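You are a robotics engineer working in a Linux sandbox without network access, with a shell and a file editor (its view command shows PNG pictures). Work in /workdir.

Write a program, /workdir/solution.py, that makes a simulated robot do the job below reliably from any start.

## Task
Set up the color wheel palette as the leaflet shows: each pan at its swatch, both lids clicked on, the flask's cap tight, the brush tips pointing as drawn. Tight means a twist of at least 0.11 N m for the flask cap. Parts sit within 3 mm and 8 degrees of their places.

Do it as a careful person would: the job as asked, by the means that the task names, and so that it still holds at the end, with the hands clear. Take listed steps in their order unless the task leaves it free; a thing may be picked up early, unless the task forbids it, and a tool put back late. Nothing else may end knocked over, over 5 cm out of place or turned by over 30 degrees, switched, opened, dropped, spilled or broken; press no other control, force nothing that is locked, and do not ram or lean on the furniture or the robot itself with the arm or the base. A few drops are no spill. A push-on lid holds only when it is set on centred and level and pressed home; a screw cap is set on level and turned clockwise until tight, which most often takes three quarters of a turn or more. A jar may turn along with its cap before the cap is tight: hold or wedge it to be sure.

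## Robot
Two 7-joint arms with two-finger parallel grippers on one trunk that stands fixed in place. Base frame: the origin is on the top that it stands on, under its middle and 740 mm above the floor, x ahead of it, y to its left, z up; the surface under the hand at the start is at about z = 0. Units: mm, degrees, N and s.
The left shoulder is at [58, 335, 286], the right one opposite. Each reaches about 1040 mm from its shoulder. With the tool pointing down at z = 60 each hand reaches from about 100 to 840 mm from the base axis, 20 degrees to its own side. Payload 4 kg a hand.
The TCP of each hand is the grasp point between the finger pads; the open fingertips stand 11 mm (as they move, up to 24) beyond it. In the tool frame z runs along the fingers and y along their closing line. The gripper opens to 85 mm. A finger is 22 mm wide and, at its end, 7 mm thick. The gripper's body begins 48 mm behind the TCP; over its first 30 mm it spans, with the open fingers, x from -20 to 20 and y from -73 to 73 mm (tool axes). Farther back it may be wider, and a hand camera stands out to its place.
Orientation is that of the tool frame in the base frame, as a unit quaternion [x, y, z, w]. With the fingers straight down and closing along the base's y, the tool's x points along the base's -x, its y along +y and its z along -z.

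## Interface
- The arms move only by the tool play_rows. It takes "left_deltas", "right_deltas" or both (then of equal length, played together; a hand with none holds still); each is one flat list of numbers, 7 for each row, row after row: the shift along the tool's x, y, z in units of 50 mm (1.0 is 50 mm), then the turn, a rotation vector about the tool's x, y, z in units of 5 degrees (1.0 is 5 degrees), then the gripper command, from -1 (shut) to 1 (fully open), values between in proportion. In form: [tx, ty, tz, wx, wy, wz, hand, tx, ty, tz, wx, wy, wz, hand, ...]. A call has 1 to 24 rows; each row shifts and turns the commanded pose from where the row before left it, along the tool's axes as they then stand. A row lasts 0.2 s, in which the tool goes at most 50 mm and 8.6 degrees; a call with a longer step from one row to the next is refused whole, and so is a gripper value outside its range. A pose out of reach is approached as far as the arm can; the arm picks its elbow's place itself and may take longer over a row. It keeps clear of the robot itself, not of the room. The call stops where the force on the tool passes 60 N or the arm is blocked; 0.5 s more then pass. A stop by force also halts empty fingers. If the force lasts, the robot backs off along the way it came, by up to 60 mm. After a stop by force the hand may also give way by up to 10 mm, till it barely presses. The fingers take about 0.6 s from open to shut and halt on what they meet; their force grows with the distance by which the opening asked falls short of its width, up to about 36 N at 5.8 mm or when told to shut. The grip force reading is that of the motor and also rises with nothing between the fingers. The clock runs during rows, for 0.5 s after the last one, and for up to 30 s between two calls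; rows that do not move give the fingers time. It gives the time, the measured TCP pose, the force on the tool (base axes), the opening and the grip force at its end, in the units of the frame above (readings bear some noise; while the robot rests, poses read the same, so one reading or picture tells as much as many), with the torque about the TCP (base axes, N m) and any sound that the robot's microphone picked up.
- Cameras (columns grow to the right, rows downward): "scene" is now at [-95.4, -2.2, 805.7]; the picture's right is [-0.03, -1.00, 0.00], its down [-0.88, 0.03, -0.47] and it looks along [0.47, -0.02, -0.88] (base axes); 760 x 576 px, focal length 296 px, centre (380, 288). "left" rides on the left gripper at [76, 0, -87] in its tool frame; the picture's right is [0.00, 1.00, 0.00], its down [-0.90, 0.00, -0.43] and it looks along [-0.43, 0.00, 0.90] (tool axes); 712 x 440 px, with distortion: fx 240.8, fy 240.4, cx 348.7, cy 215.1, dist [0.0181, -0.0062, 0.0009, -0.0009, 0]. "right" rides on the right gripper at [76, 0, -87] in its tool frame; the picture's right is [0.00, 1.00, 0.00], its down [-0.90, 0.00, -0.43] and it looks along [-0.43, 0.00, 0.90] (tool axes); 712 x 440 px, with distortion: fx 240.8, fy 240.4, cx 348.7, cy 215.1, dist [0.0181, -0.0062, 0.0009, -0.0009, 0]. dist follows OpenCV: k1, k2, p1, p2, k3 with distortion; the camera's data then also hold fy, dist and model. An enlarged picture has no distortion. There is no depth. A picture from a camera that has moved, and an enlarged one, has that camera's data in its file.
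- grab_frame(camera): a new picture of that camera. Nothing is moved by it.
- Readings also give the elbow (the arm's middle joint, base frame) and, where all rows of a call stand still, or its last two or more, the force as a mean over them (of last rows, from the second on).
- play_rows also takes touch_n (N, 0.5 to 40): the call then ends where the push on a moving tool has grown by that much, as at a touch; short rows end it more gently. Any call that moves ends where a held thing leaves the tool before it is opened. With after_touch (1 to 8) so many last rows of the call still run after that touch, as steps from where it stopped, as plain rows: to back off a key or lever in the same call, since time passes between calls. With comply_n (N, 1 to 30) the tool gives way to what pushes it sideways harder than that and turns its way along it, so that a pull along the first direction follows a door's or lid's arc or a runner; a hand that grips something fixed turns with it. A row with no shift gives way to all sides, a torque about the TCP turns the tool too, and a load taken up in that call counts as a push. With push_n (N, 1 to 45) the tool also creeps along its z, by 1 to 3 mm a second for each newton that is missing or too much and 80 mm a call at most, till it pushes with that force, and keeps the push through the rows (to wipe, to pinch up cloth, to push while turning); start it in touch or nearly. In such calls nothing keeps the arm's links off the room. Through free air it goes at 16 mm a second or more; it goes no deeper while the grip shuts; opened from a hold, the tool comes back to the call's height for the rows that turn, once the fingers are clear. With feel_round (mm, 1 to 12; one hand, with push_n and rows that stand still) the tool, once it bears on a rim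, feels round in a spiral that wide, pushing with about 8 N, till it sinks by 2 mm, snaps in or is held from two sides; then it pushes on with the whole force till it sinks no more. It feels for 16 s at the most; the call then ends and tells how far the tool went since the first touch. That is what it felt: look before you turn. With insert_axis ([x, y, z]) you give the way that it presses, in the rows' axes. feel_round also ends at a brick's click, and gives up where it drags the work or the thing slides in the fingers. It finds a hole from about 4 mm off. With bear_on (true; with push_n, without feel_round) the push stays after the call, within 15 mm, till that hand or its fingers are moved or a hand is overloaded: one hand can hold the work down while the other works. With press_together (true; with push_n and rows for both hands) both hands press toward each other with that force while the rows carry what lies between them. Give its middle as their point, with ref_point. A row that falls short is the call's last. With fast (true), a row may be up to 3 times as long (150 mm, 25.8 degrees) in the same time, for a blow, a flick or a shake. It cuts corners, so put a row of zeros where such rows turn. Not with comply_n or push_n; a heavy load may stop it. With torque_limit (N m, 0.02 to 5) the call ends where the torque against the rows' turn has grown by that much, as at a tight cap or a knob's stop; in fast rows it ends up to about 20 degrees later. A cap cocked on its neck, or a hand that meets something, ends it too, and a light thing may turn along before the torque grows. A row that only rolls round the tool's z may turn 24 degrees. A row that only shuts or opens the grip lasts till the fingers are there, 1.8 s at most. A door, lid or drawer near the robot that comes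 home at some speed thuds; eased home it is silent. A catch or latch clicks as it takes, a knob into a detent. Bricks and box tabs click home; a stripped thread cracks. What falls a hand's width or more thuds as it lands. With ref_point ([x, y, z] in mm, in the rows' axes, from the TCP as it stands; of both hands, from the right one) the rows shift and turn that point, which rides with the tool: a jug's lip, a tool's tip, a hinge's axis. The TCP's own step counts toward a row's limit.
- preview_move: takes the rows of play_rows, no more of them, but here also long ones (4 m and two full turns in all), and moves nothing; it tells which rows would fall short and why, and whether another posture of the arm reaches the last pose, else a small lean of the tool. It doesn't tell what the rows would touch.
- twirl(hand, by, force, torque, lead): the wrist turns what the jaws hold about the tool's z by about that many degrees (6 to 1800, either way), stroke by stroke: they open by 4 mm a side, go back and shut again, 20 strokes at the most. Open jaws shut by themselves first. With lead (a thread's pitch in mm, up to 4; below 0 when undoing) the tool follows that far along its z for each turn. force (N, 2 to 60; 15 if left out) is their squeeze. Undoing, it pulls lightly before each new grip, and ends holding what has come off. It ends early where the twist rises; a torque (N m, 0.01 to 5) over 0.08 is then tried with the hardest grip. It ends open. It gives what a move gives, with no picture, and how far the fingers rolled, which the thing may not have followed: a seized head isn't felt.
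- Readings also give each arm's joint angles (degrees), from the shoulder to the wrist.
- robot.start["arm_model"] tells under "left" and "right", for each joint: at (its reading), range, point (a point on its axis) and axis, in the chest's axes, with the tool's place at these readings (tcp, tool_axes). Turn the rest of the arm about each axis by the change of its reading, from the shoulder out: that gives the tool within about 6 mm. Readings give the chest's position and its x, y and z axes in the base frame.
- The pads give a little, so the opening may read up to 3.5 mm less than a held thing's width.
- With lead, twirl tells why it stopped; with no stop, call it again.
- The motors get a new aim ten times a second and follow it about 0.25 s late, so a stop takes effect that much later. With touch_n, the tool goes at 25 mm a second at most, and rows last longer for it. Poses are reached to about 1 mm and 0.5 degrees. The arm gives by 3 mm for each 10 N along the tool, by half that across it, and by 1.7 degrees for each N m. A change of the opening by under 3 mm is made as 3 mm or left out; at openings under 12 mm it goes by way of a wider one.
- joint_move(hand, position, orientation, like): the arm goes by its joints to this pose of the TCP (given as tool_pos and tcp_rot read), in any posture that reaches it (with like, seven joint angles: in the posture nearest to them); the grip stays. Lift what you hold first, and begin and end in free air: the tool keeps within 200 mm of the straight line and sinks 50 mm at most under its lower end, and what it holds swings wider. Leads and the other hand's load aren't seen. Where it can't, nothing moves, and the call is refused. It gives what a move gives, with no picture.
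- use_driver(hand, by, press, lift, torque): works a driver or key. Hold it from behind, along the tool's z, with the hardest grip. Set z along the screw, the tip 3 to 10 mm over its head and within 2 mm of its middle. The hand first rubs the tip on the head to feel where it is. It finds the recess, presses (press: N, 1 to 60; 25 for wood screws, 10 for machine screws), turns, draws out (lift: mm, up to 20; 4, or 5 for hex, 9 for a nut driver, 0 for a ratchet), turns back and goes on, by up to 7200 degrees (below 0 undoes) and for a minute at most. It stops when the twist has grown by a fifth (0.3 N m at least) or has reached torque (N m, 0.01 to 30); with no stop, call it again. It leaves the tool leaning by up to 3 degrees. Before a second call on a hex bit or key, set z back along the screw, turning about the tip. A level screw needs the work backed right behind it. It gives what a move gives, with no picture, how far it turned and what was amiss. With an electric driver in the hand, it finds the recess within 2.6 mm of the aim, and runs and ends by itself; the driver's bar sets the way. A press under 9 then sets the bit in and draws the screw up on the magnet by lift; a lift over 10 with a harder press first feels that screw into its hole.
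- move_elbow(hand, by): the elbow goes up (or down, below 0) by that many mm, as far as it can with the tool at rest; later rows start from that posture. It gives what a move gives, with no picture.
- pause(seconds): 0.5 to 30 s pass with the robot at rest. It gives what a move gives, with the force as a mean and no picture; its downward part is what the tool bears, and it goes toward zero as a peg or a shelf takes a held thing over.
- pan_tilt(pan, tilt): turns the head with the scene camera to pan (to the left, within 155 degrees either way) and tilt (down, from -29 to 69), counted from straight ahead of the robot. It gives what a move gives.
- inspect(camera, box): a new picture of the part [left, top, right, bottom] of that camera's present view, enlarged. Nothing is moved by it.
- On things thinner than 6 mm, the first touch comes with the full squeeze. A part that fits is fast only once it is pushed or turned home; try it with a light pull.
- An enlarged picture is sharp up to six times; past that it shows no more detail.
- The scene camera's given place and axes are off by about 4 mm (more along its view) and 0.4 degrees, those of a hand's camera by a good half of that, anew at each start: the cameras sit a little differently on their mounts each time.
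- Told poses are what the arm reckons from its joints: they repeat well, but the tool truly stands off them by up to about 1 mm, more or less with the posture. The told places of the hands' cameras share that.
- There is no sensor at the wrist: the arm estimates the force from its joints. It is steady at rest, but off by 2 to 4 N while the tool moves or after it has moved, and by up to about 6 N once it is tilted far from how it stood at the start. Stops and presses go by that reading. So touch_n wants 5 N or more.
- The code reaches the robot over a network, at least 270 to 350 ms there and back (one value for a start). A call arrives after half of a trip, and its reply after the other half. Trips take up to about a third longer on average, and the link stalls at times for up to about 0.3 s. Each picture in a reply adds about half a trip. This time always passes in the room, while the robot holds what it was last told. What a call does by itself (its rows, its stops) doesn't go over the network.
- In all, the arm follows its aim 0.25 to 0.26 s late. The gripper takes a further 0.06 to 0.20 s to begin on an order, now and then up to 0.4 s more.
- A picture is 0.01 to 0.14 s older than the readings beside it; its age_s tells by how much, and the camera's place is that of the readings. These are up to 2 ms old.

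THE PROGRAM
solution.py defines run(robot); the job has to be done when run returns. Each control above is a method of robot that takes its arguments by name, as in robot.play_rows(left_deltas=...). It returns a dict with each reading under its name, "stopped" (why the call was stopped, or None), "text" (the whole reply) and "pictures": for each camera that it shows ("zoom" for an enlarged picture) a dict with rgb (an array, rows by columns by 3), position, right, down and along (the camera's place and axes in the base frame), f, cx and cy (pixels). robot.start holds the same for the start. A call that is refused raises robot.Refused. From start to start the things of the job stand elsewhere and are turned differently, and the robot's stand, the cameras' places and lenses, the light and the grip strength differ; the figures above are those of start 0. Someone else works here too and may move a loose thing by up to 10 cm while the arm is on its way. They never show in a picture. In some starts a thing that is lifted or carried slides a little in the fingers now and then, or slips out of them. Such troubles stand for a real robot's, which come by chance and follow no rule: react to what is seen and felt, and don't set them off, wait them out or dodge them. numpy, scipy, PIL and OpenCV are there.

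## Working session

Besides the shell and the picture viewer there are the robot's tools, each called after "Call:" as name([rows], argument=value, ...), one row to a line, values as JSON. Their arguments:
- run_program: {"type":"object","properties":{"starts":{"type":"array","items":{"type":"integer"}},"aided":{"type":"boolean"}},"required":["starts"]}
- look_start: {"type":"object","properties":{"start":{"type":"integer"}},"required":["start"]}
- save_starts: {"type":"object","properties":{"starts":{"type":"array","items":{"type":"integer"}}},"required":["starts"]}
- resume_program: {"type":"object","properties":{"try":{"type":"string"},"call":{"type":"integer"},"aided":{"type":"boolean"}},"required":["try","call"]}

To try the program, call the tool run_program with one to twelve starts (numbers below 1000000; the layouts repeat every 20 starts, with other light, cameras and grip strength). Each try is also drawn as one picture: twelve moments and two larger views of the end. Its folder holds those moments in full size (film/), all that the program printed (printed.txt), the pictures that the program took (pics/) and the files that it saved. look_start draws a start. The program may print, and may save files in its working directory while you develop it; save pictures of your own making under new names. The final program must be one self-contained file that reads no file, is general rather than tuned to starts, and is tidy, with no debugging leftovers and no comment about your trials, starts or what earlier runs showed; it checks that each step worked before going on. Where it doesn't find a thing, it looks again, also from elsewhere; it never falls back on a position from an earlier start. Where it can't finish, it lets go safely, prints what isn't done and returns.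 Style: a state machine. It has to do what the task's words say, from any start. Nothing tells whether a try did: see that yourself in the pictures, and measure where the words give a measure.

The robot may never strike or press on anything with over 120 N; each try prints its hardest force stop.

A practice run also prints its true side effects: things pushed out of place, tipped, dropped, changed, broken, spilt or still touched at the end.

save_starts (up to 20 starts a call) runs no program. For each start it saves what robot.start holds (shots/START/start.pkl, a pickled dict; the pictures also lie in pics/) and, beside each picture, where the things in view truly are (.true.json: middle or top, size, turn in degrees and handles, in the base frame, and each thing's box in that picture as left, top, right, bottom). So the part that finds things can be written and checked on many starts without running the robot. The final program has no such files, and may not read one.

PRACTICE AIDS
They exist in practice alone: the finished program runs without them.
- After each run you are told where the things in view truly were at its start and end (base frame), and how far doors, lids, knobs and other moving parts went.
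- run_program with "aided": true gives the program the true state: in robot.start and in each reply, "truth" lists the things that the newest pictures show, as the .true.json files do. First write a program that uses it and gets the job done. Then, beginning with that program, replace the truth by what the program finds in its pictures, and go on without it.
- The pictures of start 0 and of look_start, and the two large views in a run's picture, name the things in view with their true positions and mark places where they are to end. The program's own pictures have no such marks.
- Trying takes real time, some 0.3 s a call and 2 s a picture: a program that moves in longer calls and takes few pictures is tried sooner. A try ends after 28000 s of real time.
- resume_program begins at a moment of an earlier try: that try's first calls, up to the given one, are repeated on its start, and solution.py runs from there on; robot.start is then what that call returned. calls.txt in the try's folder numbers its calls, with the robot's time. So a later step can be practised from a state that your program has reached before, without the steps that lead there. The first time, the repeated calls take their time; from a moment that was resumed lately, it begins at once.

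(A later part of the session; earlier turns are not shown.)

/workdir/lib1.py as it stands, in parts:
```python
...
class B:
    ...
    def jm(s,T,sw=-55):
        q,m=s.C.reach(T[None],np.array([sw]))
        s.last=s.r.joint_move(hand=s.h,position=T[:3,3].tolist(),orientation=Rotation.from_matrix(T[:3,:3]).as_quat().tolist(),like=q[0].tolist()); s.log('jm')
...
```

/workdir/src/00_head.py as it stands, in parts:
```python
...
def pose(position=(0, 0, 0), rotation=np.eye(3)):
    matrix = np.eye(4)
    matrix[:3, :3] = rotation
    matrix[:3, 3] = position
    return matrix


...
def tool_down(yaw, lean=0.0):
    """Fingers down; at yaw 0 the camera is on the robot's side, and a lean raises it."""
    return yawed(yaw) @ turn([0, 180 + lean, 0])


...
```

View /workdir/start0/pics/000_scene.png

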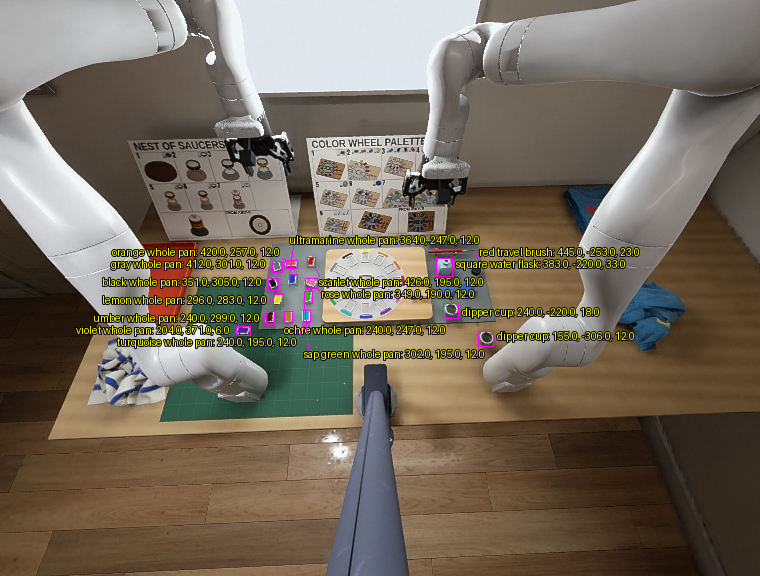

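```bash
cd /workdir && cat g2.py mk.sh tile.py; ls runs; ls runs/004_start0/pics runs/005_start0/pics runs/008_start0/pics runs/009_start0/pics; python3 -c "
import json
print(json.load(open('shots/0/pics/'+sorted(__import__('os').listdir('shots/0/pics'))[2])))"; ls shots/0/pics; cat runs/009_start0/printed.txt | cut -c1-260
```

```text
from dv import *
G=pickle.load(open('runs/004_start0/geo.pkl','rb')); G=G[:10]+[G[12]]; vs=[V(g) for g in G]
imgs=[v.rgb.astype(np.float32) for v in vs]
names='cx cy z0 yaw Rw wl ww wt wh sq st sh ry rr rt rh Ro sa ch'.split()
x0=np.array([341,24.6,22,0,88.4,16.5,10.5,2.5,5.5,19.5,3.2,8,46.5,18.5,3,5,119,9.,1.3]+[0.2,-.3,2.8,0,-.24,-.18]+[1.0]+[0]*3*len(vs))
def model(x):
    d=dict(zip(names,x)); P=[];N=[];L=[];K=[]
    def add(p,n,pol,k,a=0,t=(0,0,0)):
        P.append((p+t)@rotz(a).T);N.append(n@rotz(a).T);L.extend([pol]*len(p));K.extend([k]*len(p))
    for i in range(12):
        add(*rect(d['wl'],d['ww'],d['wh']-d['ch']),1,'wi',30*i,(d['Rw'],0,0))
        add(*rect(d['wl']+d['wt'],d['ww']+d['wt'],d['wh'],m=4),-1,'wo',30*i,(d['Rw'],0,0))
        a=np.radians(np.linspace(-7.5,7.5,11)); n=np.stack([np.cos(a),np.sin(a),0*a],1)
        add(n*d['Ro'],n,0,'so',30*i)
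        for s in (-1,1):
            add(np.array([[r,0,0] for r in (113,114.5,116,117.5)]),np.array([[0,s,0.]]*4),0,'ss',30*i+s*d['sa'])
    add(*rect(d['sq'],d['sq'],d['sh']-d['ch'],10),1,'qi'); add(*rect(d['sq']+d['st'],d['sq']+d['st'],d['sh'],10,4),-1,'qo')
    for s in (-1,1):
        add(*circ(d['rr'],d['rh']-d['ch']),1,'ri',0,(0,s*d['ry'],0)); add(*circ(d['rr']+d['rt'],d['rh']),-1,'ro',0,(0,s*d['ry'],0))
    R=rotz(d['yaw'])
    return np.vstack(P)@R.T+[d['cx'],d['cy'],d['z0']],np.vstack(N)@R.T,np.array(L),np.array(K)
n0=len(names)
def setv(x):
    for i,v in enumerate(vs):
        v.set(x[n0:n0+6]); v.f=v.f0*x[n0+6]; v.p=v.p+x[n0+7+3*i:n0+10+3*i]
x=x0.copy()
for it,rng in enumerate((4,3,2.5,2,2,1.5,1.5,1.5)):
    setv(x); P,N,L,K=model(x); obs=[]
    for v,im in zip(vs,imgs):
        uv,n,s=search(v,im,P,N,L,rng*(v.f/np.linalg.norm(v.p-x[:3]))/2); ok=s>5; obs.append((ok,uv[ok],n[ok]))
    def res(x):
        setv(x); P=model(x)[0]
        return np.concatenate([((v.proj(P[ok])-uv)*n).sum(1) for v,(ok,uv,n) in zip(vs,obs)]+[x[n0+7:]*(10 if it<3 else 3),(x[4:n0]-x0[4:n0])*(30 if it<2 else 0.01),[(x[n0+6]-1)*(1e5 if it<5 else 10)]])
    r=least_squares(res,x,loss='soft_l1' if it<4 else 'cauchy',f_scale=0.5,max_nfev=12,x_scale='jac'); x=r.x
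    print(it,np.median(abs(r.fun)),len(r.fun))
print({k:round(float(a),2) for k,a in zip(names,x)}); print(x[n0:n0+6],x[n0+6]); print(x[n0+7:].reshape(-1,3))
pickle.dump(x[n0:n0+6],open('off0.pkl','wb'))
setv(x); P=model(x)[0]; out=[]
for v in (vs[7],vs[8]):
    im=cv2.resize(v.rgb,None,fx=2,fy=2,interpolation=cv2.INTER_CUBIC)
    for u in (v.proj(P)+0.5)*2-0.5:
        if abs(u).max()<3000: cv2.circle(im,tuple(int(round(k)) for k in u),1,(255,0,0),-1)
    out.append(im[100:700])
save('v/a.png',np.vstack(out))
#!/bin/bash
cat lib0.py "$1" > solution.py
import sys,cv2,numpy as np
# tile.py out cols scale files...
out,cols,sc=sys.argv[1],int(sys.argv[2]),float(sys.argv[3])
ims=[]
for f in sys.argv[4:]:
    im=cv2.imread(f); im=cv2.resize(im,None,fx=sc,fy=sc,interpolation=cv2.INTER_AREA if sc<1 else cv2.INTER_CUBIC)
    cv2.putText(im,f.split('/')[-1][:-4],(4,14),0,0.5,(0,0,255),1); ims.append(im)
H=max(i.shape[0] for i in ims);W=max(i.shape[1] for i in ims)
rows=-(-len(ims)//cols)
o=np.zeros((rows*H,cols*W,3),np.uint8)
for k,i in enumerate(ims): o[k//cols*H:k//cols*H+i.shape[0],k%cols*W:k%cols*W+i.shape[1]]=i
cv2.imwrite(out,o)
002_start0
003_start5
004_start0
005_start0
006_start0
007_start0
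008_start0
009_start0
runs/004_start0/pics:
000_left.json
000_left.png
000_right.json
000_right.png
000_scene.json
000_scene.png
005_zoom.json
005_zoom.png
008_zoom.json
008_zoom.png
012_zoom.json
012_zoom.png
015_zoom.json
015_zoom.png
019_zoom.json
019_zoom.png
023_zoom.json
023_zoom.png
027_zoom.json
027_zoom.png
030_zoom.json
030_zoom.png
034_zoom.json
034_zoom.png
038_zoom.json
038_zoom.png
041_zoom.json
041_zoom.png
045_zoom.json
045_zoom.png
049_zoom.json
049_zoom.png
052_zoom.json
052_zoom.png
056_zoom.json
056_zoom.png
060_zoom.json
060_zoom.png
064_zoom.json
064_zoom.png
067_zoom.json
067_zoom.png

runs/005_start0/pics:
000_left.json
000_left.png
000_right.json
000_right.png
000_scene.json
000_scene.png
005_zoom.json
005_zoom.png
012_zoom.json
012_zoom.png
020_zoom.json
020_zoom.png
027_zoom.json
027_zoom.png
035_zoom.json
035_zoom.png
042_zoom.json
042_zoom.png
051_zoom.json
051_zoom.png
054_zoom.json
054_zoom.png
057_zoom.json
057_zoom.png
060_zoom.json
060_zoom.png
064_zoom.json
064_zoom.png
067_zoom.json
067_zoom.png
068_zoom.json
068_zoom.png
072_zoom.json
072_zoom.png
074_zoom.json
074_zoom.png
078_zoom.json
078_zoom.png
079_scene.json
079_scene.png

runs/008_start0/pics:
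000_left.json
000_left.png
000_right.json
000_right.png
000_scene.json
000_scene.png
008_zoom.json
008_zoom.png
010_zoom.json
010_zoom.png
013_zoom.json
013_zoom.png
017_zoom.json
017_zoom.png
023_zoom.json
023_zoom.png
026_zoom.json
026_zoom.png
029_zoom.json
029_zoom.png
034_zoom.json
034_zoom.png
037_zoom.json
037_zoom.png
041_zoom.json
041_zoom.png
045_zoom.json
045_zoom.png
049_zoom.json
049_zoom.png
053_zoom.json
053_zoom.png
057_zoom.json
057_zoom.png
061_zoom.json
061_zoom.png
065_zoom.json
065_zoom.png

runs/009_start0/pics:
000_left.json
000_left.png
000_right.json
000_right.png
000_scene.json
000_scene.png
009_zoom.json
009_zoom.png
011_zoom.json
011_zoom.png
016_zoom.json
016_zoom.png
021_zoom.json
021_zoom.png
024_zoom.json
024_zoom.png
031_zoom.json
031_zoom.png
033_zoom.json
033_zoom.png
038_zoom.json
038_zoom.png
043_zoom.json
043_zoom.png
050_zoom.json
050_zoom.png
054_zoom.json
054_zoom.png
060_zoom.json
060_zoom.png
063_zoom.json
063_zoom.png
068_zoom.json
068_zoom.png
073_zoom.json
073_zoom.png
076_zoom.json
076_zoom.png
083_zoom.json
083_zoom.png
085_zoom.json
085_zoom.png
090_zoom.json
090_zoom.png
095_zoom.json
095_zoom.png
098_zoom.json
098_zoom.png
100_zoom.json
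100_zoom.png
106_zoom.json
106_zoom.png
108_zoom.json
108_zoom.png
113_zoom.json
113_zoom.png
117_zoom.json
117_zoom.png
121_zoom.json
121_zoom.png
123_zoom.json
123_zoom.png
{'time_s': 0.0, 'things': [{'name': 'lemon whole pan', 'centre': [296.0, 283.0, 12.0], 'size': [32.0, 20.0, 11.0], 'yaw': 175.0, 'tilt': 0, 'foot_top_z': [6.0, 17.0]}, {'name': 'ochre whole pan', 'centre': [240.0, 247.0, 12.0], 'size': [32.0, 20.0, 11.0], 'yaw': 3.0, 'tilt': 0, 'foot_top_z': [6.0, 17.0]}, {'name': 'orange whole pan', 'centre': [420.0, 257.0, 12.0], 'size': [32.0, 20.0, 11.0], 'yaw': 91.0, 'tilt': 0, 'foot_top_z': [6.0, 17.0], 'box': [340, 70, 365, 89]}, {'name': 'scarlet whole pan', 'centre': [426.0, 195.0, 12.0], 'size': [32.0, 20.0, 11.0], 'yaw': -6.0, 'tilt': 0, 'foot_top_z': [6.0, 17.0], 'box': [297, 69, 314, 99]}, {'name': 'rose whole pan', 'centre': [349.0, 190.0, 12.0], 'size': [32.0, 20.0, 11.0], 'yaw': -116.0, 'tilt': 0, 'foot_top_z': [6.0, 17.0], 'box': [280, -8, 312, 28]}, {'name': 'violet whole pan', 'centre': [204.0, 371.0, 6.0], 'size': [32.0, 20.0, 11.0], 'yaw': -98.0, 'tilt': 0, 'foot_top_z': [0.0, 11.0]}, {'name': 'ultramarine whole pan', 'centre': [364.0, 247.0, 12.0], 'size': [32.0, 20.0, 11.0], 'yaw': 0.0, 'tilt': 0, 'foot_top_z': [6.0, 17.0], 'box': [336, 8, 353, 43]}, {'name': 'turquoise whole pan', 'centre': [240.0, 195.0, 12.0], 'size': [32.0, 20.0, 11.0], 'yaw': 5.0, 'tilt': 0, 'foot_top_z': [6.0, 17.0]}, {'name': 'sap green whole pan', 'centre': [302.0, 195.0, 12.0], 'size': [32.0, 20.0, 11.0], 'yaw': 0.0, 'tilt': 0, 'foot_top_z': [6.0, 17.0]}, {'name': 'umber whole pan', 'centre': [240.0, 299.0, 12.0], 'size': [32.0, 20.0, 11.0], 'yaw': 4.0, 'tilt': 0, 'foot_top_z': [6.0, 17.0]}, {'name': 'gray whole pan', 'centre': [412.0, 301.0, 12.0], 'size': [32.0, 20.0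, 11.0], 'yaw': -159.0, 'tilt': 0, 'foot_top_z': [6.0, 17.0], 'box': [375, 56, 397, 89]}, {'name': 'black whole pan', 'centre': [351.0, 305.0, 12.0], 'size': [32.0, 20.0, 11.0], 'yaw': -153.0, 'tilt': 0, 'foot_top_z': [6.0, 17.0], 'box': [381, -8, 407, 33]}, {'name': 'dipper cup', 'centre': [240.0, -220.0, 18.0], 'size': [36.0, 36.0, 24.0], 'yaw': -90.0, 'tilt': 0, 'foot_top_z': [6.0, 30.0]}, {'name': 'dipper cup', 'centre': [155.0, -306.0, 12.0], 'size': [36.0, 36.0, 24.0], 'yaw': 20.0, 'tilt': 0, 'foot_top_z': [0.0, 24.0]}, {'name': 'square water flask', 'centre': [383.0, -220.0, 33.0], 'size': [38.0, 38.0, 53.0], 'yaw': -87.0, 'tilt': 0, 'foot_top_z': [6.0, 59.0], 'box': [-24, 25, -3, 62]}, {'name': 'red travel brush', 'centre': [445.0, -253.0, 23.0], 'size': [10.0, 10.0, 157.0], 'yaw': -160.0, 'tilt': 90, 'foot_top_z': [18.0, 28.0], 'box': [-26, 93, 23, 103]}]}
000_left.json
000_left.png
000_left.true.json
000_right.json
000_right.png
000_right.true.json
000_scene.json
000_scene.png
000_scene.true.json
go [350.1, 500.1, 279.5] F [0.9, 0.1, 1.3] M [0.04, -0.04, 0.09] w 85.2 0.1 t 2.9 [] []
go [379.4, -199.6, 220.5] F [0.4, -1.8, 0.3] M [0.34, 0.11, 0.03] w 85.2 0.0 t 4.5 [] []
CUP
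jm [245.6, -216.9, 160.0] F [-0.6, 0.0, -0.9] M [0.08, -0.05, 0.04] w 85.2 0.1 t 6.3 [] []
grip [245.7, -216.9, 159.9] F [-0.6, -0.1, -0.9] M [0.09, -0.06, 0.05] w 52.0 0.0 t 7.7 [] []
go [245.1, -216.5, 71.5] F [-1.5, -1.8, 1.0] M [0.18, -0.25, 0.04] w 52.0 0.1 t 9.2 [] []
go [244.9, -216.1, 42.6] F [0.9, -1.0, 1.2] M [0.27, -0.03, 0.06] w 52.0 0.1 t 11.6 [] []
grip [245.2, -216.6, 42.7] F [-0.4, -0.4, 0.2] M [0.13, -0.11, 0.15] w 35.6 35.4 t 14.0 [] []
go [245.4, -216.8, 103.2] F [-1.1, -2.2, -0.6] M [0.43, -0.15, 0.01] w 35.6 35.9 t 16.3 [] []
go [340.1, -27.2, 103.4] F [-0.7, -1.5, 0.7] M [0.2, -0.09, 0.06] w 35.6 35.7 t 20.7 [] []
go [340.7, -27.5, 103.3] F [-1.0, -1.4, 1.0] M [0.15, -0.08, 0.0] w 35.6 35.8 t 21.9 [] []
go [341.2, -27.6, 70.7] F [-0.6, -0.7, 2.0] M [-0.01, -0.05, 0.03] w 35.6 36.1 t 23.7 [] []
go [341.2, -27.6, 70.5] F [-0.4, -0.6, 2.2] M [-0.04, -0.05, 0.01] w 35.6 35.9 t 24.9 [] []
go [341.0, -27.7, 60.1] F [-1.4, -2.5, 1.4] M [0.25, -0.22, 0.02] w 35.6 36.2 t 27.8 ["stopped in row 9 (right hand): the force on the tool changed by as much as was asked; the commanded pose now lies on the row's line, as far along as the tool got"] []
grip [341.0, -27.5, 60.0] F [-1.1, -2.0, 0.5] M [0.24, -0.22, 0.02] w 46.4 0.1 t 29.5 [] []
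go [340.9, -27.9, 170.4] F [-2.5, -0.9, 1.5] M [0.06, -0.23, -0.26] w 46.4 0.1 t 31.2 [] []
LID
jm [314.3, -219.0, 159.8] F [-0.7, -1.9, -0.4] M [0.27, -0.1, 0.0] w 46.4 0.2 t 34.8 [] []
grip [314.4, -218.8, 159.8] F [-0.6, -1.9, -0.5] M [0.28, -0.08, 0.01] w 56.4 0.1 t 36.1 [] []
go [313.2, -219.5, 59.2] F [-2.3, -1.9, -0.5] M [0.41, -0.3, 0.06] w 56.4 0.1 t 37.7 [] []
go [315.5, -219.2, 29.8] F [-1.5, -2.1, 0.6] M [0.3, -0.3, -0.02] w 56.4 0.0 t 40.2 [] []
grip [315.5, -219.2, 29.7] F [-1.8, -2.2, 0.6] M [0.31, -0.32, -0.02] w 42.0 36.0 t 42.6 [] []
go [315.2, -219.2, 101.1] F [-1.7, -1.6, -0.3] M [0.29, -0.28, 0.04] w 42.0 35.5 t 45.0 [] []
go [341.3, -21.4, 100.3] F [-2.3, -1.4, -1.5] M [0.22, -0.41, 0.11] w 42.0 35.2 t 47.4 [] []
go [341.5, -21.8, 99.2] F [-2.4, -0.6, -0.8] M [0.17, -0.27, 0.06] w 42.0 35.3 t 48.7 [] []
go [340.8, -22.0, 82.3] F [-0.7, -1.1, 1.2] M [0.2, -0.12, 0.11] w 42.0 36.0 t 50.5 [] []
go [340.7, -22.2, 82.2] F [-0.7, -0.9, 1.5] M [0.16, -0.11, 0.05] w 42.0 35.5 t 51.7 [] []
go [340.9, -22.0, 67.5] F [-2.2, -0.1, 0.3] M [0.09, -0.29, 0.09] w 42.0 35.6 t 55.2 ["stopped in row 13 (right hand): the force on the tool changed by as much as was asked; the commanded pose now lies on the row's line, as far along as the tool got"] []
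push10 [341.3, -21.8, 65.1] F [-4.0, -3.5, 9.2] M [0.19, -0.3, 0.05] w 42.0 36.0 t 57.4 [] []
push16 [341.8, -22.0, 63.9] F [-3.8, -4.9, 15.3] M [0.15, -0.23, 0.02] w 42.0 35.8 t 59.0 [] []
push24 [340.8, -22.1, 60.7] F [-6.1, -4.7, 21.3] M [0.07, -0.2, 0.08] w 42.0 35.6 t 60.7 ['heard: snap'] ['heard']
push32 [340.8, -20.5, 50.9] F [-5.1, -4.2, 21.0] M [0.31, 0.04, 0.08] w 41.6 34.5 t 62.3 [] []
push40 [341.0, -20.4, 50.7] F [-7.3, -7.2, 40.6] M [0.21, 0.41, 0.11] w 41.6 34.1 t 63.9 [] []
grip [340.9, -20.3, 50.8] F [-1.8, -1.6, -0.7] M [0.37, -0.23, 0.01] w 52.4 0.0 t 66.6 [] []
go [340.1, -21.9, 121.8] F [-0.5, -1.3, -0.4] M [0.37, -0.07, 0.04] w 52.4 0.2 t 68.2 [] []
FLASK
jm [383.8, -219.4, 160.0] F [-1.8, -1.1, -1.5] M [0.21, -0.21, 0.06] w 52.4 0.0 t 71.9 [] []
grip [383.7, -219.4, 160.0] F [-2.3, -1.5, -2.6] M [0.26, -0.31, 0.08] w 52.4 0.2 t 73.0 [] []
go [383.1, -219.2, 85.3] F [0.0, -2.3, 0.5] M [0.38, 0.03, 0.01] w 52.4 0.0 t 74.4 [] []
go [385.1, -219.6, 55.9] F [-1.6, -2.0, -1.0] M [0.32, -0.19, 0.12] w 52.4 0.0 t 76.8 [] []
grip [384.6, -219.7, 56.2] F [-1.8, -1.4, -0.9] M [0.21, -0.2, 0.12] w 38.0 36.0 t 79.1 [] []
go [384.7, -219.5, 112.0] F [-1.0, -3.7, -0.2] M [0.59, -0.09, 0.0] w 38.0 36.1 t 81.2 [] []
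go [341.6, 24.9, 112.1] F [-0.4, -0.9, 0.8] M [0.32, 0.02, 0.02] w 38.0 35.7 t 84.0 [] []
go [341.7, 24.0, 112.5] F [-0.4, -1.4, 0.9] M [0.24, 0.01, 0.07] w 38.0 36.0 t 85.2 [] []
go [340.2, 24.9, 83.6] F [-2.1, -1.4, -2.1] M [0.31, -0.35, 0.06] w 38.0 35.7 t 86.9 [] []
go [341.7, 24.6, 84.2] F [-2.0, -1.5, -2.3] M [0.25, -0.35, 0.04] w 38.0 35.5 t 88.2 [] []
go [340.6, 24.0, 79.1] F [-1.4, -2.5, -0.4] M [0.32, -0.12, 0.1] w 38.0 35.8 t 90.2 ["stopped in row 6 (right hand): the force on the tool changed by as much as was asked; the commanded pose now lies on the row's line, as far along as the tool got"] []
grip [341.2, 24.8, 79.4] F [-2.0, -2.4, -0.4] M [0.44, -0.26, 0.04] w 48.0 0.0 t 92.2 [] []
go [342.1, 24.8, 169.7] F [-0.7, -3.7, -1.9] M [0.61, -0.07, -0.02] w 48.0 0.0 t 93.8 [] []
CAP
jm [374.9, -319.8, 159.7] F [-1.1, -1.0, -0.5] M [0.24, -0.08, 0.08] w 48.0 0.2 t 98.2 [] []
grip [375.2, -319.6, 159.8] F [-1.1, -0.9, -0.6] M [0.24, -0.08, 0.07] w 42.0 0.1 t 99.5 [] []
go [375.0, -319.8, 61.5] F [-1.9, -0.7, -0.8] M [0.19, -0.33, -0.02] w 42.0 0.1 t 101.2 [] []
go [373.7, -320.1, 32.5] F [0.0, -2.5, -0.1] M [0.45, -0.02, 0.13] w 42.0 0.0 t 103.5 [] []
grip [374.4, -320.4, 32.5] F [-1.0, -3.7, -0.3] M [0.66, -0.16, 0.09] w 28.0 36.1 t 105.8 [] []
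go [373.6, -320.5, 126.3] F [-1.9, -1.8, -1.2] M [0.28, -0.21, -0.01] w 28.0 35.9 t 108.5 [] []
go [340.5, 24.9, 126.0] F [-0.2, -2.2, 0.0] M [0.37, 0.06, -0.07] w 28.0 36.0 t 111.7 [] []
go [340.6, 24.9, 126.4] F [-0.6, -3.4, 0.2] M [0.52, -0.03, -0.08] w 28.0 36.0 t 112.9 [] []
go [341.2, 24.8, 113.2] F [-1.0, 0.0, -0.5] M [0.03, -0.11, 0.03] w 28.0 36.5 t 114.5 [] []
go [341.2, 24.2, 113.3] F [-1.7, -0.4, -0.2] M [0.05, -0.16, -0.01] w 28.0 35.5 t 115.8 [] []
go [341.0, 24.8, 99.4] F [-0.9, -1.0, -0.9] M [0.3, -0.09, 0.08] w 28.0 35.6 t 119.4 ["stopped in row 14 (right hand): the force on the tool changed by as much as was asked; the commanded pose now lies on the row's line, as far along as the tool got"] []
twirl [339.5, 24.5, 94.6] F [-2.4, -2.7, -1.1] M [0.46, -0.34, 0.03] w 42.0 0.0 t 169.5 ['fingers rolled: 720.0', 'strokes: 5'] []
go [339.6, 24.9, 165.1] F [-2.9, -3.0, -1.5] M [0.5, -0.32, -0.03] w 42.0 0.1 t 171.5 [] []
BRUSH
jm [485.3, -233.6, 160.0] F [-0.5, -0.6, -0.7] M [0.15, 0.02, -0.1] w 42.0 0.1 t 181.5 [] []
grip [485.2, -233.5, 159.9] F [-0.5, -0.7, -0.7] M [0.17, 0.03, -0.1] w 22.0 0.0 t 182.7 [] []
go [485.1, -234.1, 69.6] F [-1.0, -1.5, -0.1] M [0.28, -0.13, 0.01] w 22.0 0.1 t 184.3 [] []
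go [485.3, -233.7, 40.2] F [-1.0, -1.4, 1.0] M [0.37, -0.13, 0.07] w 22.0 0.1 t 186.8 [] []
grip [485.5, -233.8, 40.5] F [-1.0, -1.5, 1.1] M [0.37, -0.14, 0.06] w 9.6 35.8 t 188.9 [] []
go [485.4, -234.5, 82.1] F [-1.5, -1.4, -2.3] M [0.27, -0.22, -0.01] w 9.6 36.1 t 190.8 [] []
go [310.3, -146.9, 82.2] F [-2.2, -2.1, -0.1] M [0.38, -0.27, 0.01] w 9.6 36.0 t 194.2 [] []
go [310.8, -147.1, 82.1] F [-2.3, -2.0, -0.2] M [0.37, -0.27, 0.01] w 9.6 36.2 t 195.5 [] []
go [310.1, -147.2, 63.8] F [-1.9, -1.0, 0.3] M [0.26, -0.23, 0.03] w 9.6 35.7 t 197.1 [] []
go [310.7, -145.9, 64.1] F [-1.6, -0.6, -0.1] M [0.16, -0.12, 0.04] w 9.6 36.1 t 198.3 [] []
go [310.8, -146.4, 52.4] F [-1.7, -1.8, 1.0] M [0.25, -0.28, -0.01] w 9.6 36.2 t 200.9 ["stopped in row 9 (right hand): the force on the tool changed by as much as was asked; the commanded pose now lies on the row's line, as far along as the tool got"] []
grip [310.8, -146.4, 52.4] F [-1.6, -1.6, 0.6] M [0.25, -0.27, -0.03] w 18.4 0.1 t 202.7 [] []
go [310.9, -145.9, 152.2] F [-1.5, -1.1, -0.7] M [0.17, -0.19, -0.05] w 18.4 0.0 t 204.4 [] []
go [352.1, -449.5, 251.9] F [-0.5, 0.3, 1.4] M [0.16, 0.01, -0.07] w 18.4 0.0 t 208.1 [] []
```

```bash
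cd /workdir && python3 tile.py v/a.png 3 0.72 runs/009_start0/pics/{009,016,031,038,060,068,083,090,106}_zoom.png runs/008_start0/pics/{008,013,017}_zoom.png
```

```text
(no output)
```

View /workdir/v/a.png

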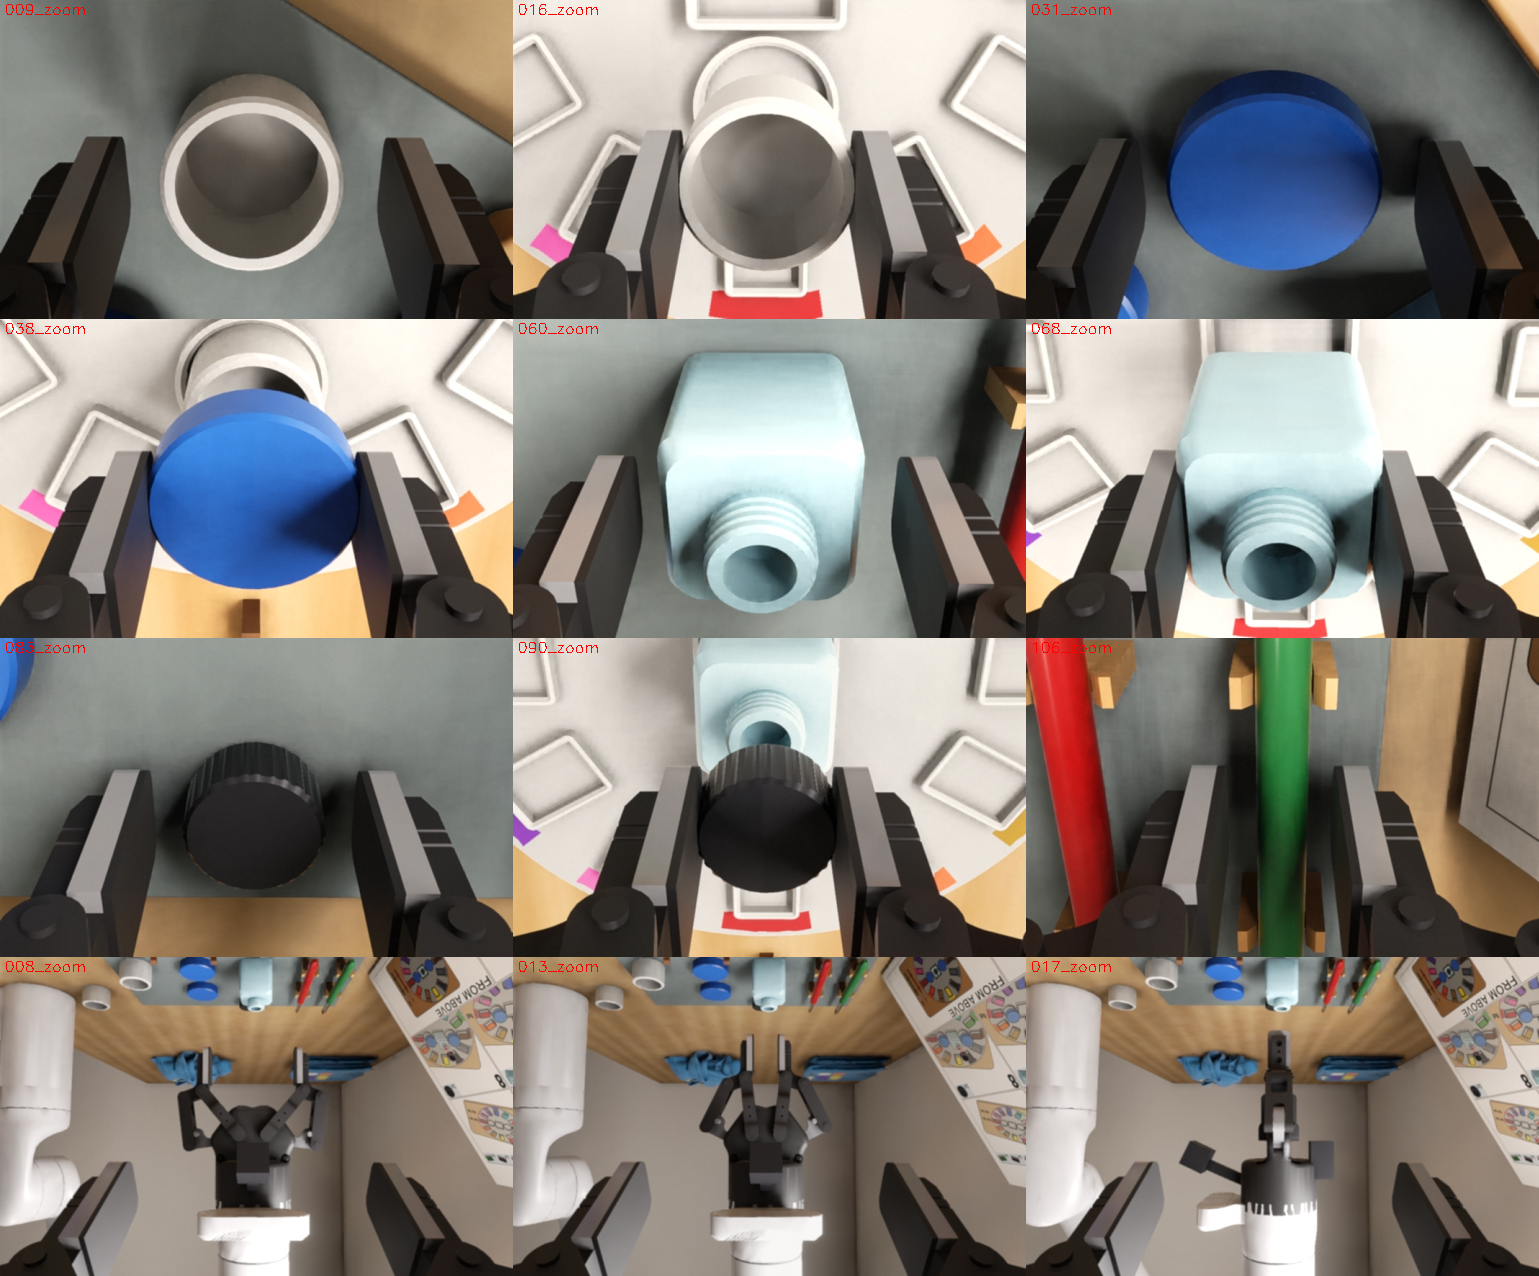

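```bash
cd /workdir && cat runs/009_start0/pics/123_zoom.json; echo; cat runs/009_start0/pics/000_scene.json; echo; cat runs/009_start0/pics/009_zoom.json; echo; cat runs/009_start0/pics/000_right.json; echo; python3 - <<'E'
import json,numpy as np,pickle
for s in range(20):
    t=json.load(open(f'shots/{s}/pics/000_scene.true.json'))['things']
    st=pickle.load(open(f'shots/{s}/start.pkl','rb'))
    P=np.array([x['centre'] for x in t if 'pan' in x['name']])
    d=np.linalg.norm(P[:,None,:2]-P[None,:,:2],axis=2)+np.eye(len(P))*999
    print(s,len(P),'minsep %.0f'%d.min(),'sh %.0f'%np.hypot(P[:,0]-58,P[:,1]-335).min(),'tilt',[x['tilt'] for x in t if 3<x['tilt']<80],[(x['name'][:6],x['centre'][:2]) for x in t if 'pan' not in x['name']],st['head pan, tilt'],st['pictures']['scene']['position'])
print(st.keys())
E
```

```text
{"position": [-95.4, -2.1, 805.7], "right": [-0.0333, -0.9994, 0.0], "down": [-0.8843, 0.0295, -0.466], "along": [0.4657, -0.0155, -0.8848], "f": 1731.5, "cx": 380.0, "cy": 311.4, "age_s": 0.086}
{"position": [-95.4, -2.2, 805.7], "right": [-0.0329, -0.9995, 0.0], "down": [-0.8843, 0.0291, -0.466], "along": [0.4657, -0.0153, -0.8848], "f": 296.2, "cx": 380.0, "cy": 288.0, "age_s": 0.079}
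{"position": [202.7, -242.0, 146.0], "right": [-0.5295, 0.8483, -0.0027], "down": [0.8343, 0.5213, 0.1794], "along": [0.1536, 0.0928, -0.9838], "f": 859.6, "cx": 351.0, "cy": 89.9, "age_s": 0.09}
{"position": [358.9, -150.2, 337.3], "right": [-0.0013, 1.0, 0.0012], "down": [0.9011, 0.0007, 0.4334], "along": [0.4334, 0.0016, -0.9011], "f": 240.8, "cx": 348.7, "cy": 215.1, "fy": 240.4, "dist": [0.0181, -0.0062, 0.0009, -0.0009, 0], "model": "radial", "age_s": 0.091}
0 12 minsep 45 sh 150 tilt [] [('dipper', [240.0, -220.0]), ('dipper', [155.0, -306.0]), ('square', [383.0, -220.0]), ('red tr', [445.0, -253.0])] [-1.9, 62.2] [-95.4  -2.2 805.7]
1 12 minsep 52 sh 133 tilt [15, 19] [('dipper', [299.0, -292.0]), ('dipper', [59.0, -176.0]), ('square', [333.0, -120.0]), ('red tr', [395.0, -153.0])] [8.2, 67.1] [-102.1    8.4  800.5]
2 12 minsep 49 sh 167 tilt [16] [('dipper', [115.0, -161.0]), ('dipper', [110.0, -252.0]), ('square', [383.0, -170.0]), ('red tr', [445.0, -203.0])] [0.8, 65.3] [-9.920e+01  8.000e-01  8.023e+02]
3 12 minsep 52 sh 133 tilt [15] [('dipper', [97.0, -167.0]), ('dipper', [95.0, -245.0]), ('square', [333.0, -170.0]), ('red tr', [395.0, -203.0])] [12.5, 66.2] [-101.7   12.9  801.4]
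4 12 minsep 47 sh 197 tilt [27, 17] [('dipper', [240.0, -220.0]), ('dipper', [201.0, -279.0]), ('square', [383.0, -220.0]), ('red tr', [445.0, -253.0])] [5.3, 68.8] [-103.9    5.2  798.8]
5 12 minsep 44 sh 163 tilt [18] [('dipper', [201.0, -321.0]), ('square', [383.0, -320.0]), ('red tr', [445.0, -353.0]), ('green ', [485.0, -356.0])] [-5.3, 64.5] [-98.5  -5.7 803.1]
6 12 minsep 52 sh 147 tilt [22] [('dipper', [290.0, -344.0]), ('dipper', [103.0, -237.0]), ('square', [383.0, -170.0]), ('red tr', [445.0, -203.0])] [7.6, 68.8] [-104.1    7.4  798.8]
7 11 minsep 48 sh 182 tilt [13] [('dipper', [90.0, -125.0]), ('dipper', [100.0, -204.0]), ('square', [383.0, -120.0]), ('red tr', [445.0, -153.0]), ('green ', [485.0, -156.0])] [14.0, 66.0] [-101.8   14.5  801.7]
8 12 minsep 40 sh 180 tilt [] [('dipper', [181.0, -313.0]), ('square', [383.0, -320.0]), ('red tr', [445.0, -353.0]), ('green ', [485.0, -356.0])] [-14.5, 55.1] [-89.6 -18.2 814.3]
9 12 minsep 52 sh 146 tilt [21] [('dipper', [140.0, -131.0]), ('dipper', [117.0, -202.0]), ('square', [383.0, -120.0]), ('red tr', [445.0, -153.0])] [18.2, 59.7] [-95.8  21.1 808.7]
10 12 minsep 52 sh 120 tilt [16] [('dipper', [208.0, -282.0]), ('square', [348.0, -254.0]), ('red tr', [395.0, -303.0]), ('green ', [435.0, -306.0])] [-2.7, 63.4] [-96.9  -3.  804.4]
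11 12 minsep 52 sh 182 tilt [13] [('dipper', [298.0, -289.0]), ('dipper', [158.0, -223.0]), ('square', [398.0, -120.0]), ('red tr', [445.0, -153.0])] [12.7, 64.2] [-99.3  13.6 803.5]
12 12 minsep 45 sh 186 tilt [] [('dipper', [156.0, -219.0]), ('dipper', [168.0, -360.0]), ('square', [383.0, -220.0]), ('red tr', [445.0, -253.0])] [6.8, 68.8] [-104.     6.7  798.8]
13 12 minsep 52 sh 167 tilt [] [('dipper', [140.0, -164.0]), ('dipper', [246.0, -297.0]), ('square', [383.0, -170.0]), ('red tr', [445.0, -203.0])] [18.7, 60.8] [-97.1  21.3 807.4]
14 12 minsep 47 sh 171 tilt [14] [('dipper', [167.0, -156.0]), ('dipper', [141.0, -265.0]), ('square', [375.0, -108.0]), ('red tr', [445.0, -153.0])] [6.6, 62.8] [-96.5   7.4 805.1]
15 12 minsep 41 sh 179 tilt [] [('dipper', [278.0, -292.0]), ('dipper', [108.0, -200.0]), ('square', [397.0, -117.0]), ('red tr', [445.0, -153.0])] [3.4, 64.3] [-98.    3.7 803.4]
16 12 minsep 52 sh 156 tilt [] [('dipper', [167.0, -255.0]), ('dipper', [225.0, -333.0]), ('square', [383.0, -220.0]), ('red tr', [445.0, -253.0])] [-11.7, 60.5] [-94.7 -13.4 807.7]
17 12 minsep 50 sh 115 tilt [16] [('dipper', [212.0, -222.0]), ('dipper', [236.0, -322.0]), ('square', [383.0, -220.0]), ('red tr', [445.0, -253.0])] [3.1, 63.2] [-96.6   3.4 804.7]
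18 12 minsep 48 sh 158 tilt [] [('dipper', [240.0, -120.0]), ('dipper', [157.0, -182.0]), ('square', [383.0, -120.0]), ('red tr', [445.0, -153.0])] [21.4, 59.7] [-97.1  24.6 808.7]
19 12 minsep 41 sh 161 tilt [15] [('dipper', [125.0, -131.0]), ('dipper', [208.0, -258.0]), ('square', [383.0, -120.0]), ('red tr', [445.0, -153.0])] [18.5, 64.8] [-101.7   19.5  802.9]
dict_keys(['stopped', 'text', 'clock', 'left_tool_pos', 'left_tcp_rot', 'left_contact_force', 'left_moment', 'left_width', 'left_grasp_force', 'left_joint angles', 'left_elbow', 'right_tool_pos', 'right_tcp_rot', 'right_contact_force', 'right_moment', 'right_width', 'right_grasp_force', 'right_joint angles', 'right_elbow', 'chest position', 'chest axes', 'head pan, tilt', 'pictures', 'arm_model'])
```

```bash
cd /workdir && cat > c1.py <<'E'
import pickle
def run(robot):
    out={}
    def keep(tag,r):
        z=r['pictures']['zoom']; z['truth']=r.get('truth'); out.setdefault(tag,[]).append({k:v for k,v in z.items() if k!='rgb'})
    l=B(robot,'left'); b=B(robot,'right')
    l.log=lambda t:None; b.log=lambda t:None
    l.jm(pose([350,500,280],tool_down(30))); b.jm(pose([350,-500,280],tool_down(-30)))
    robot.pan_tilt(pan=0,tilt=62)
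    for top in (205,305):
        for left in (150,295,440):
            keep('scene',robot.inspect(camera='scene',box=[left,top,left+152,top+115]))
    for a,s in ((l,1),(b,-1)):
        a.jm(pose([330,s*330,280],tool_down(0)))
        for top in (0,135):
            for left in (120,350):
                keep(a.h,robot.inspect(camera=a.h,box=[left,top,left+237,top+147]))
        if s>0: l.jm(pose([350,500,280],tool_down(30)))
    pickle.dump(out,open('c1.pkl','wb'))
E
cat src/00_head.py src/20_chain.py lib1.py c1.py > solution.py
```

```text
(no output)
```

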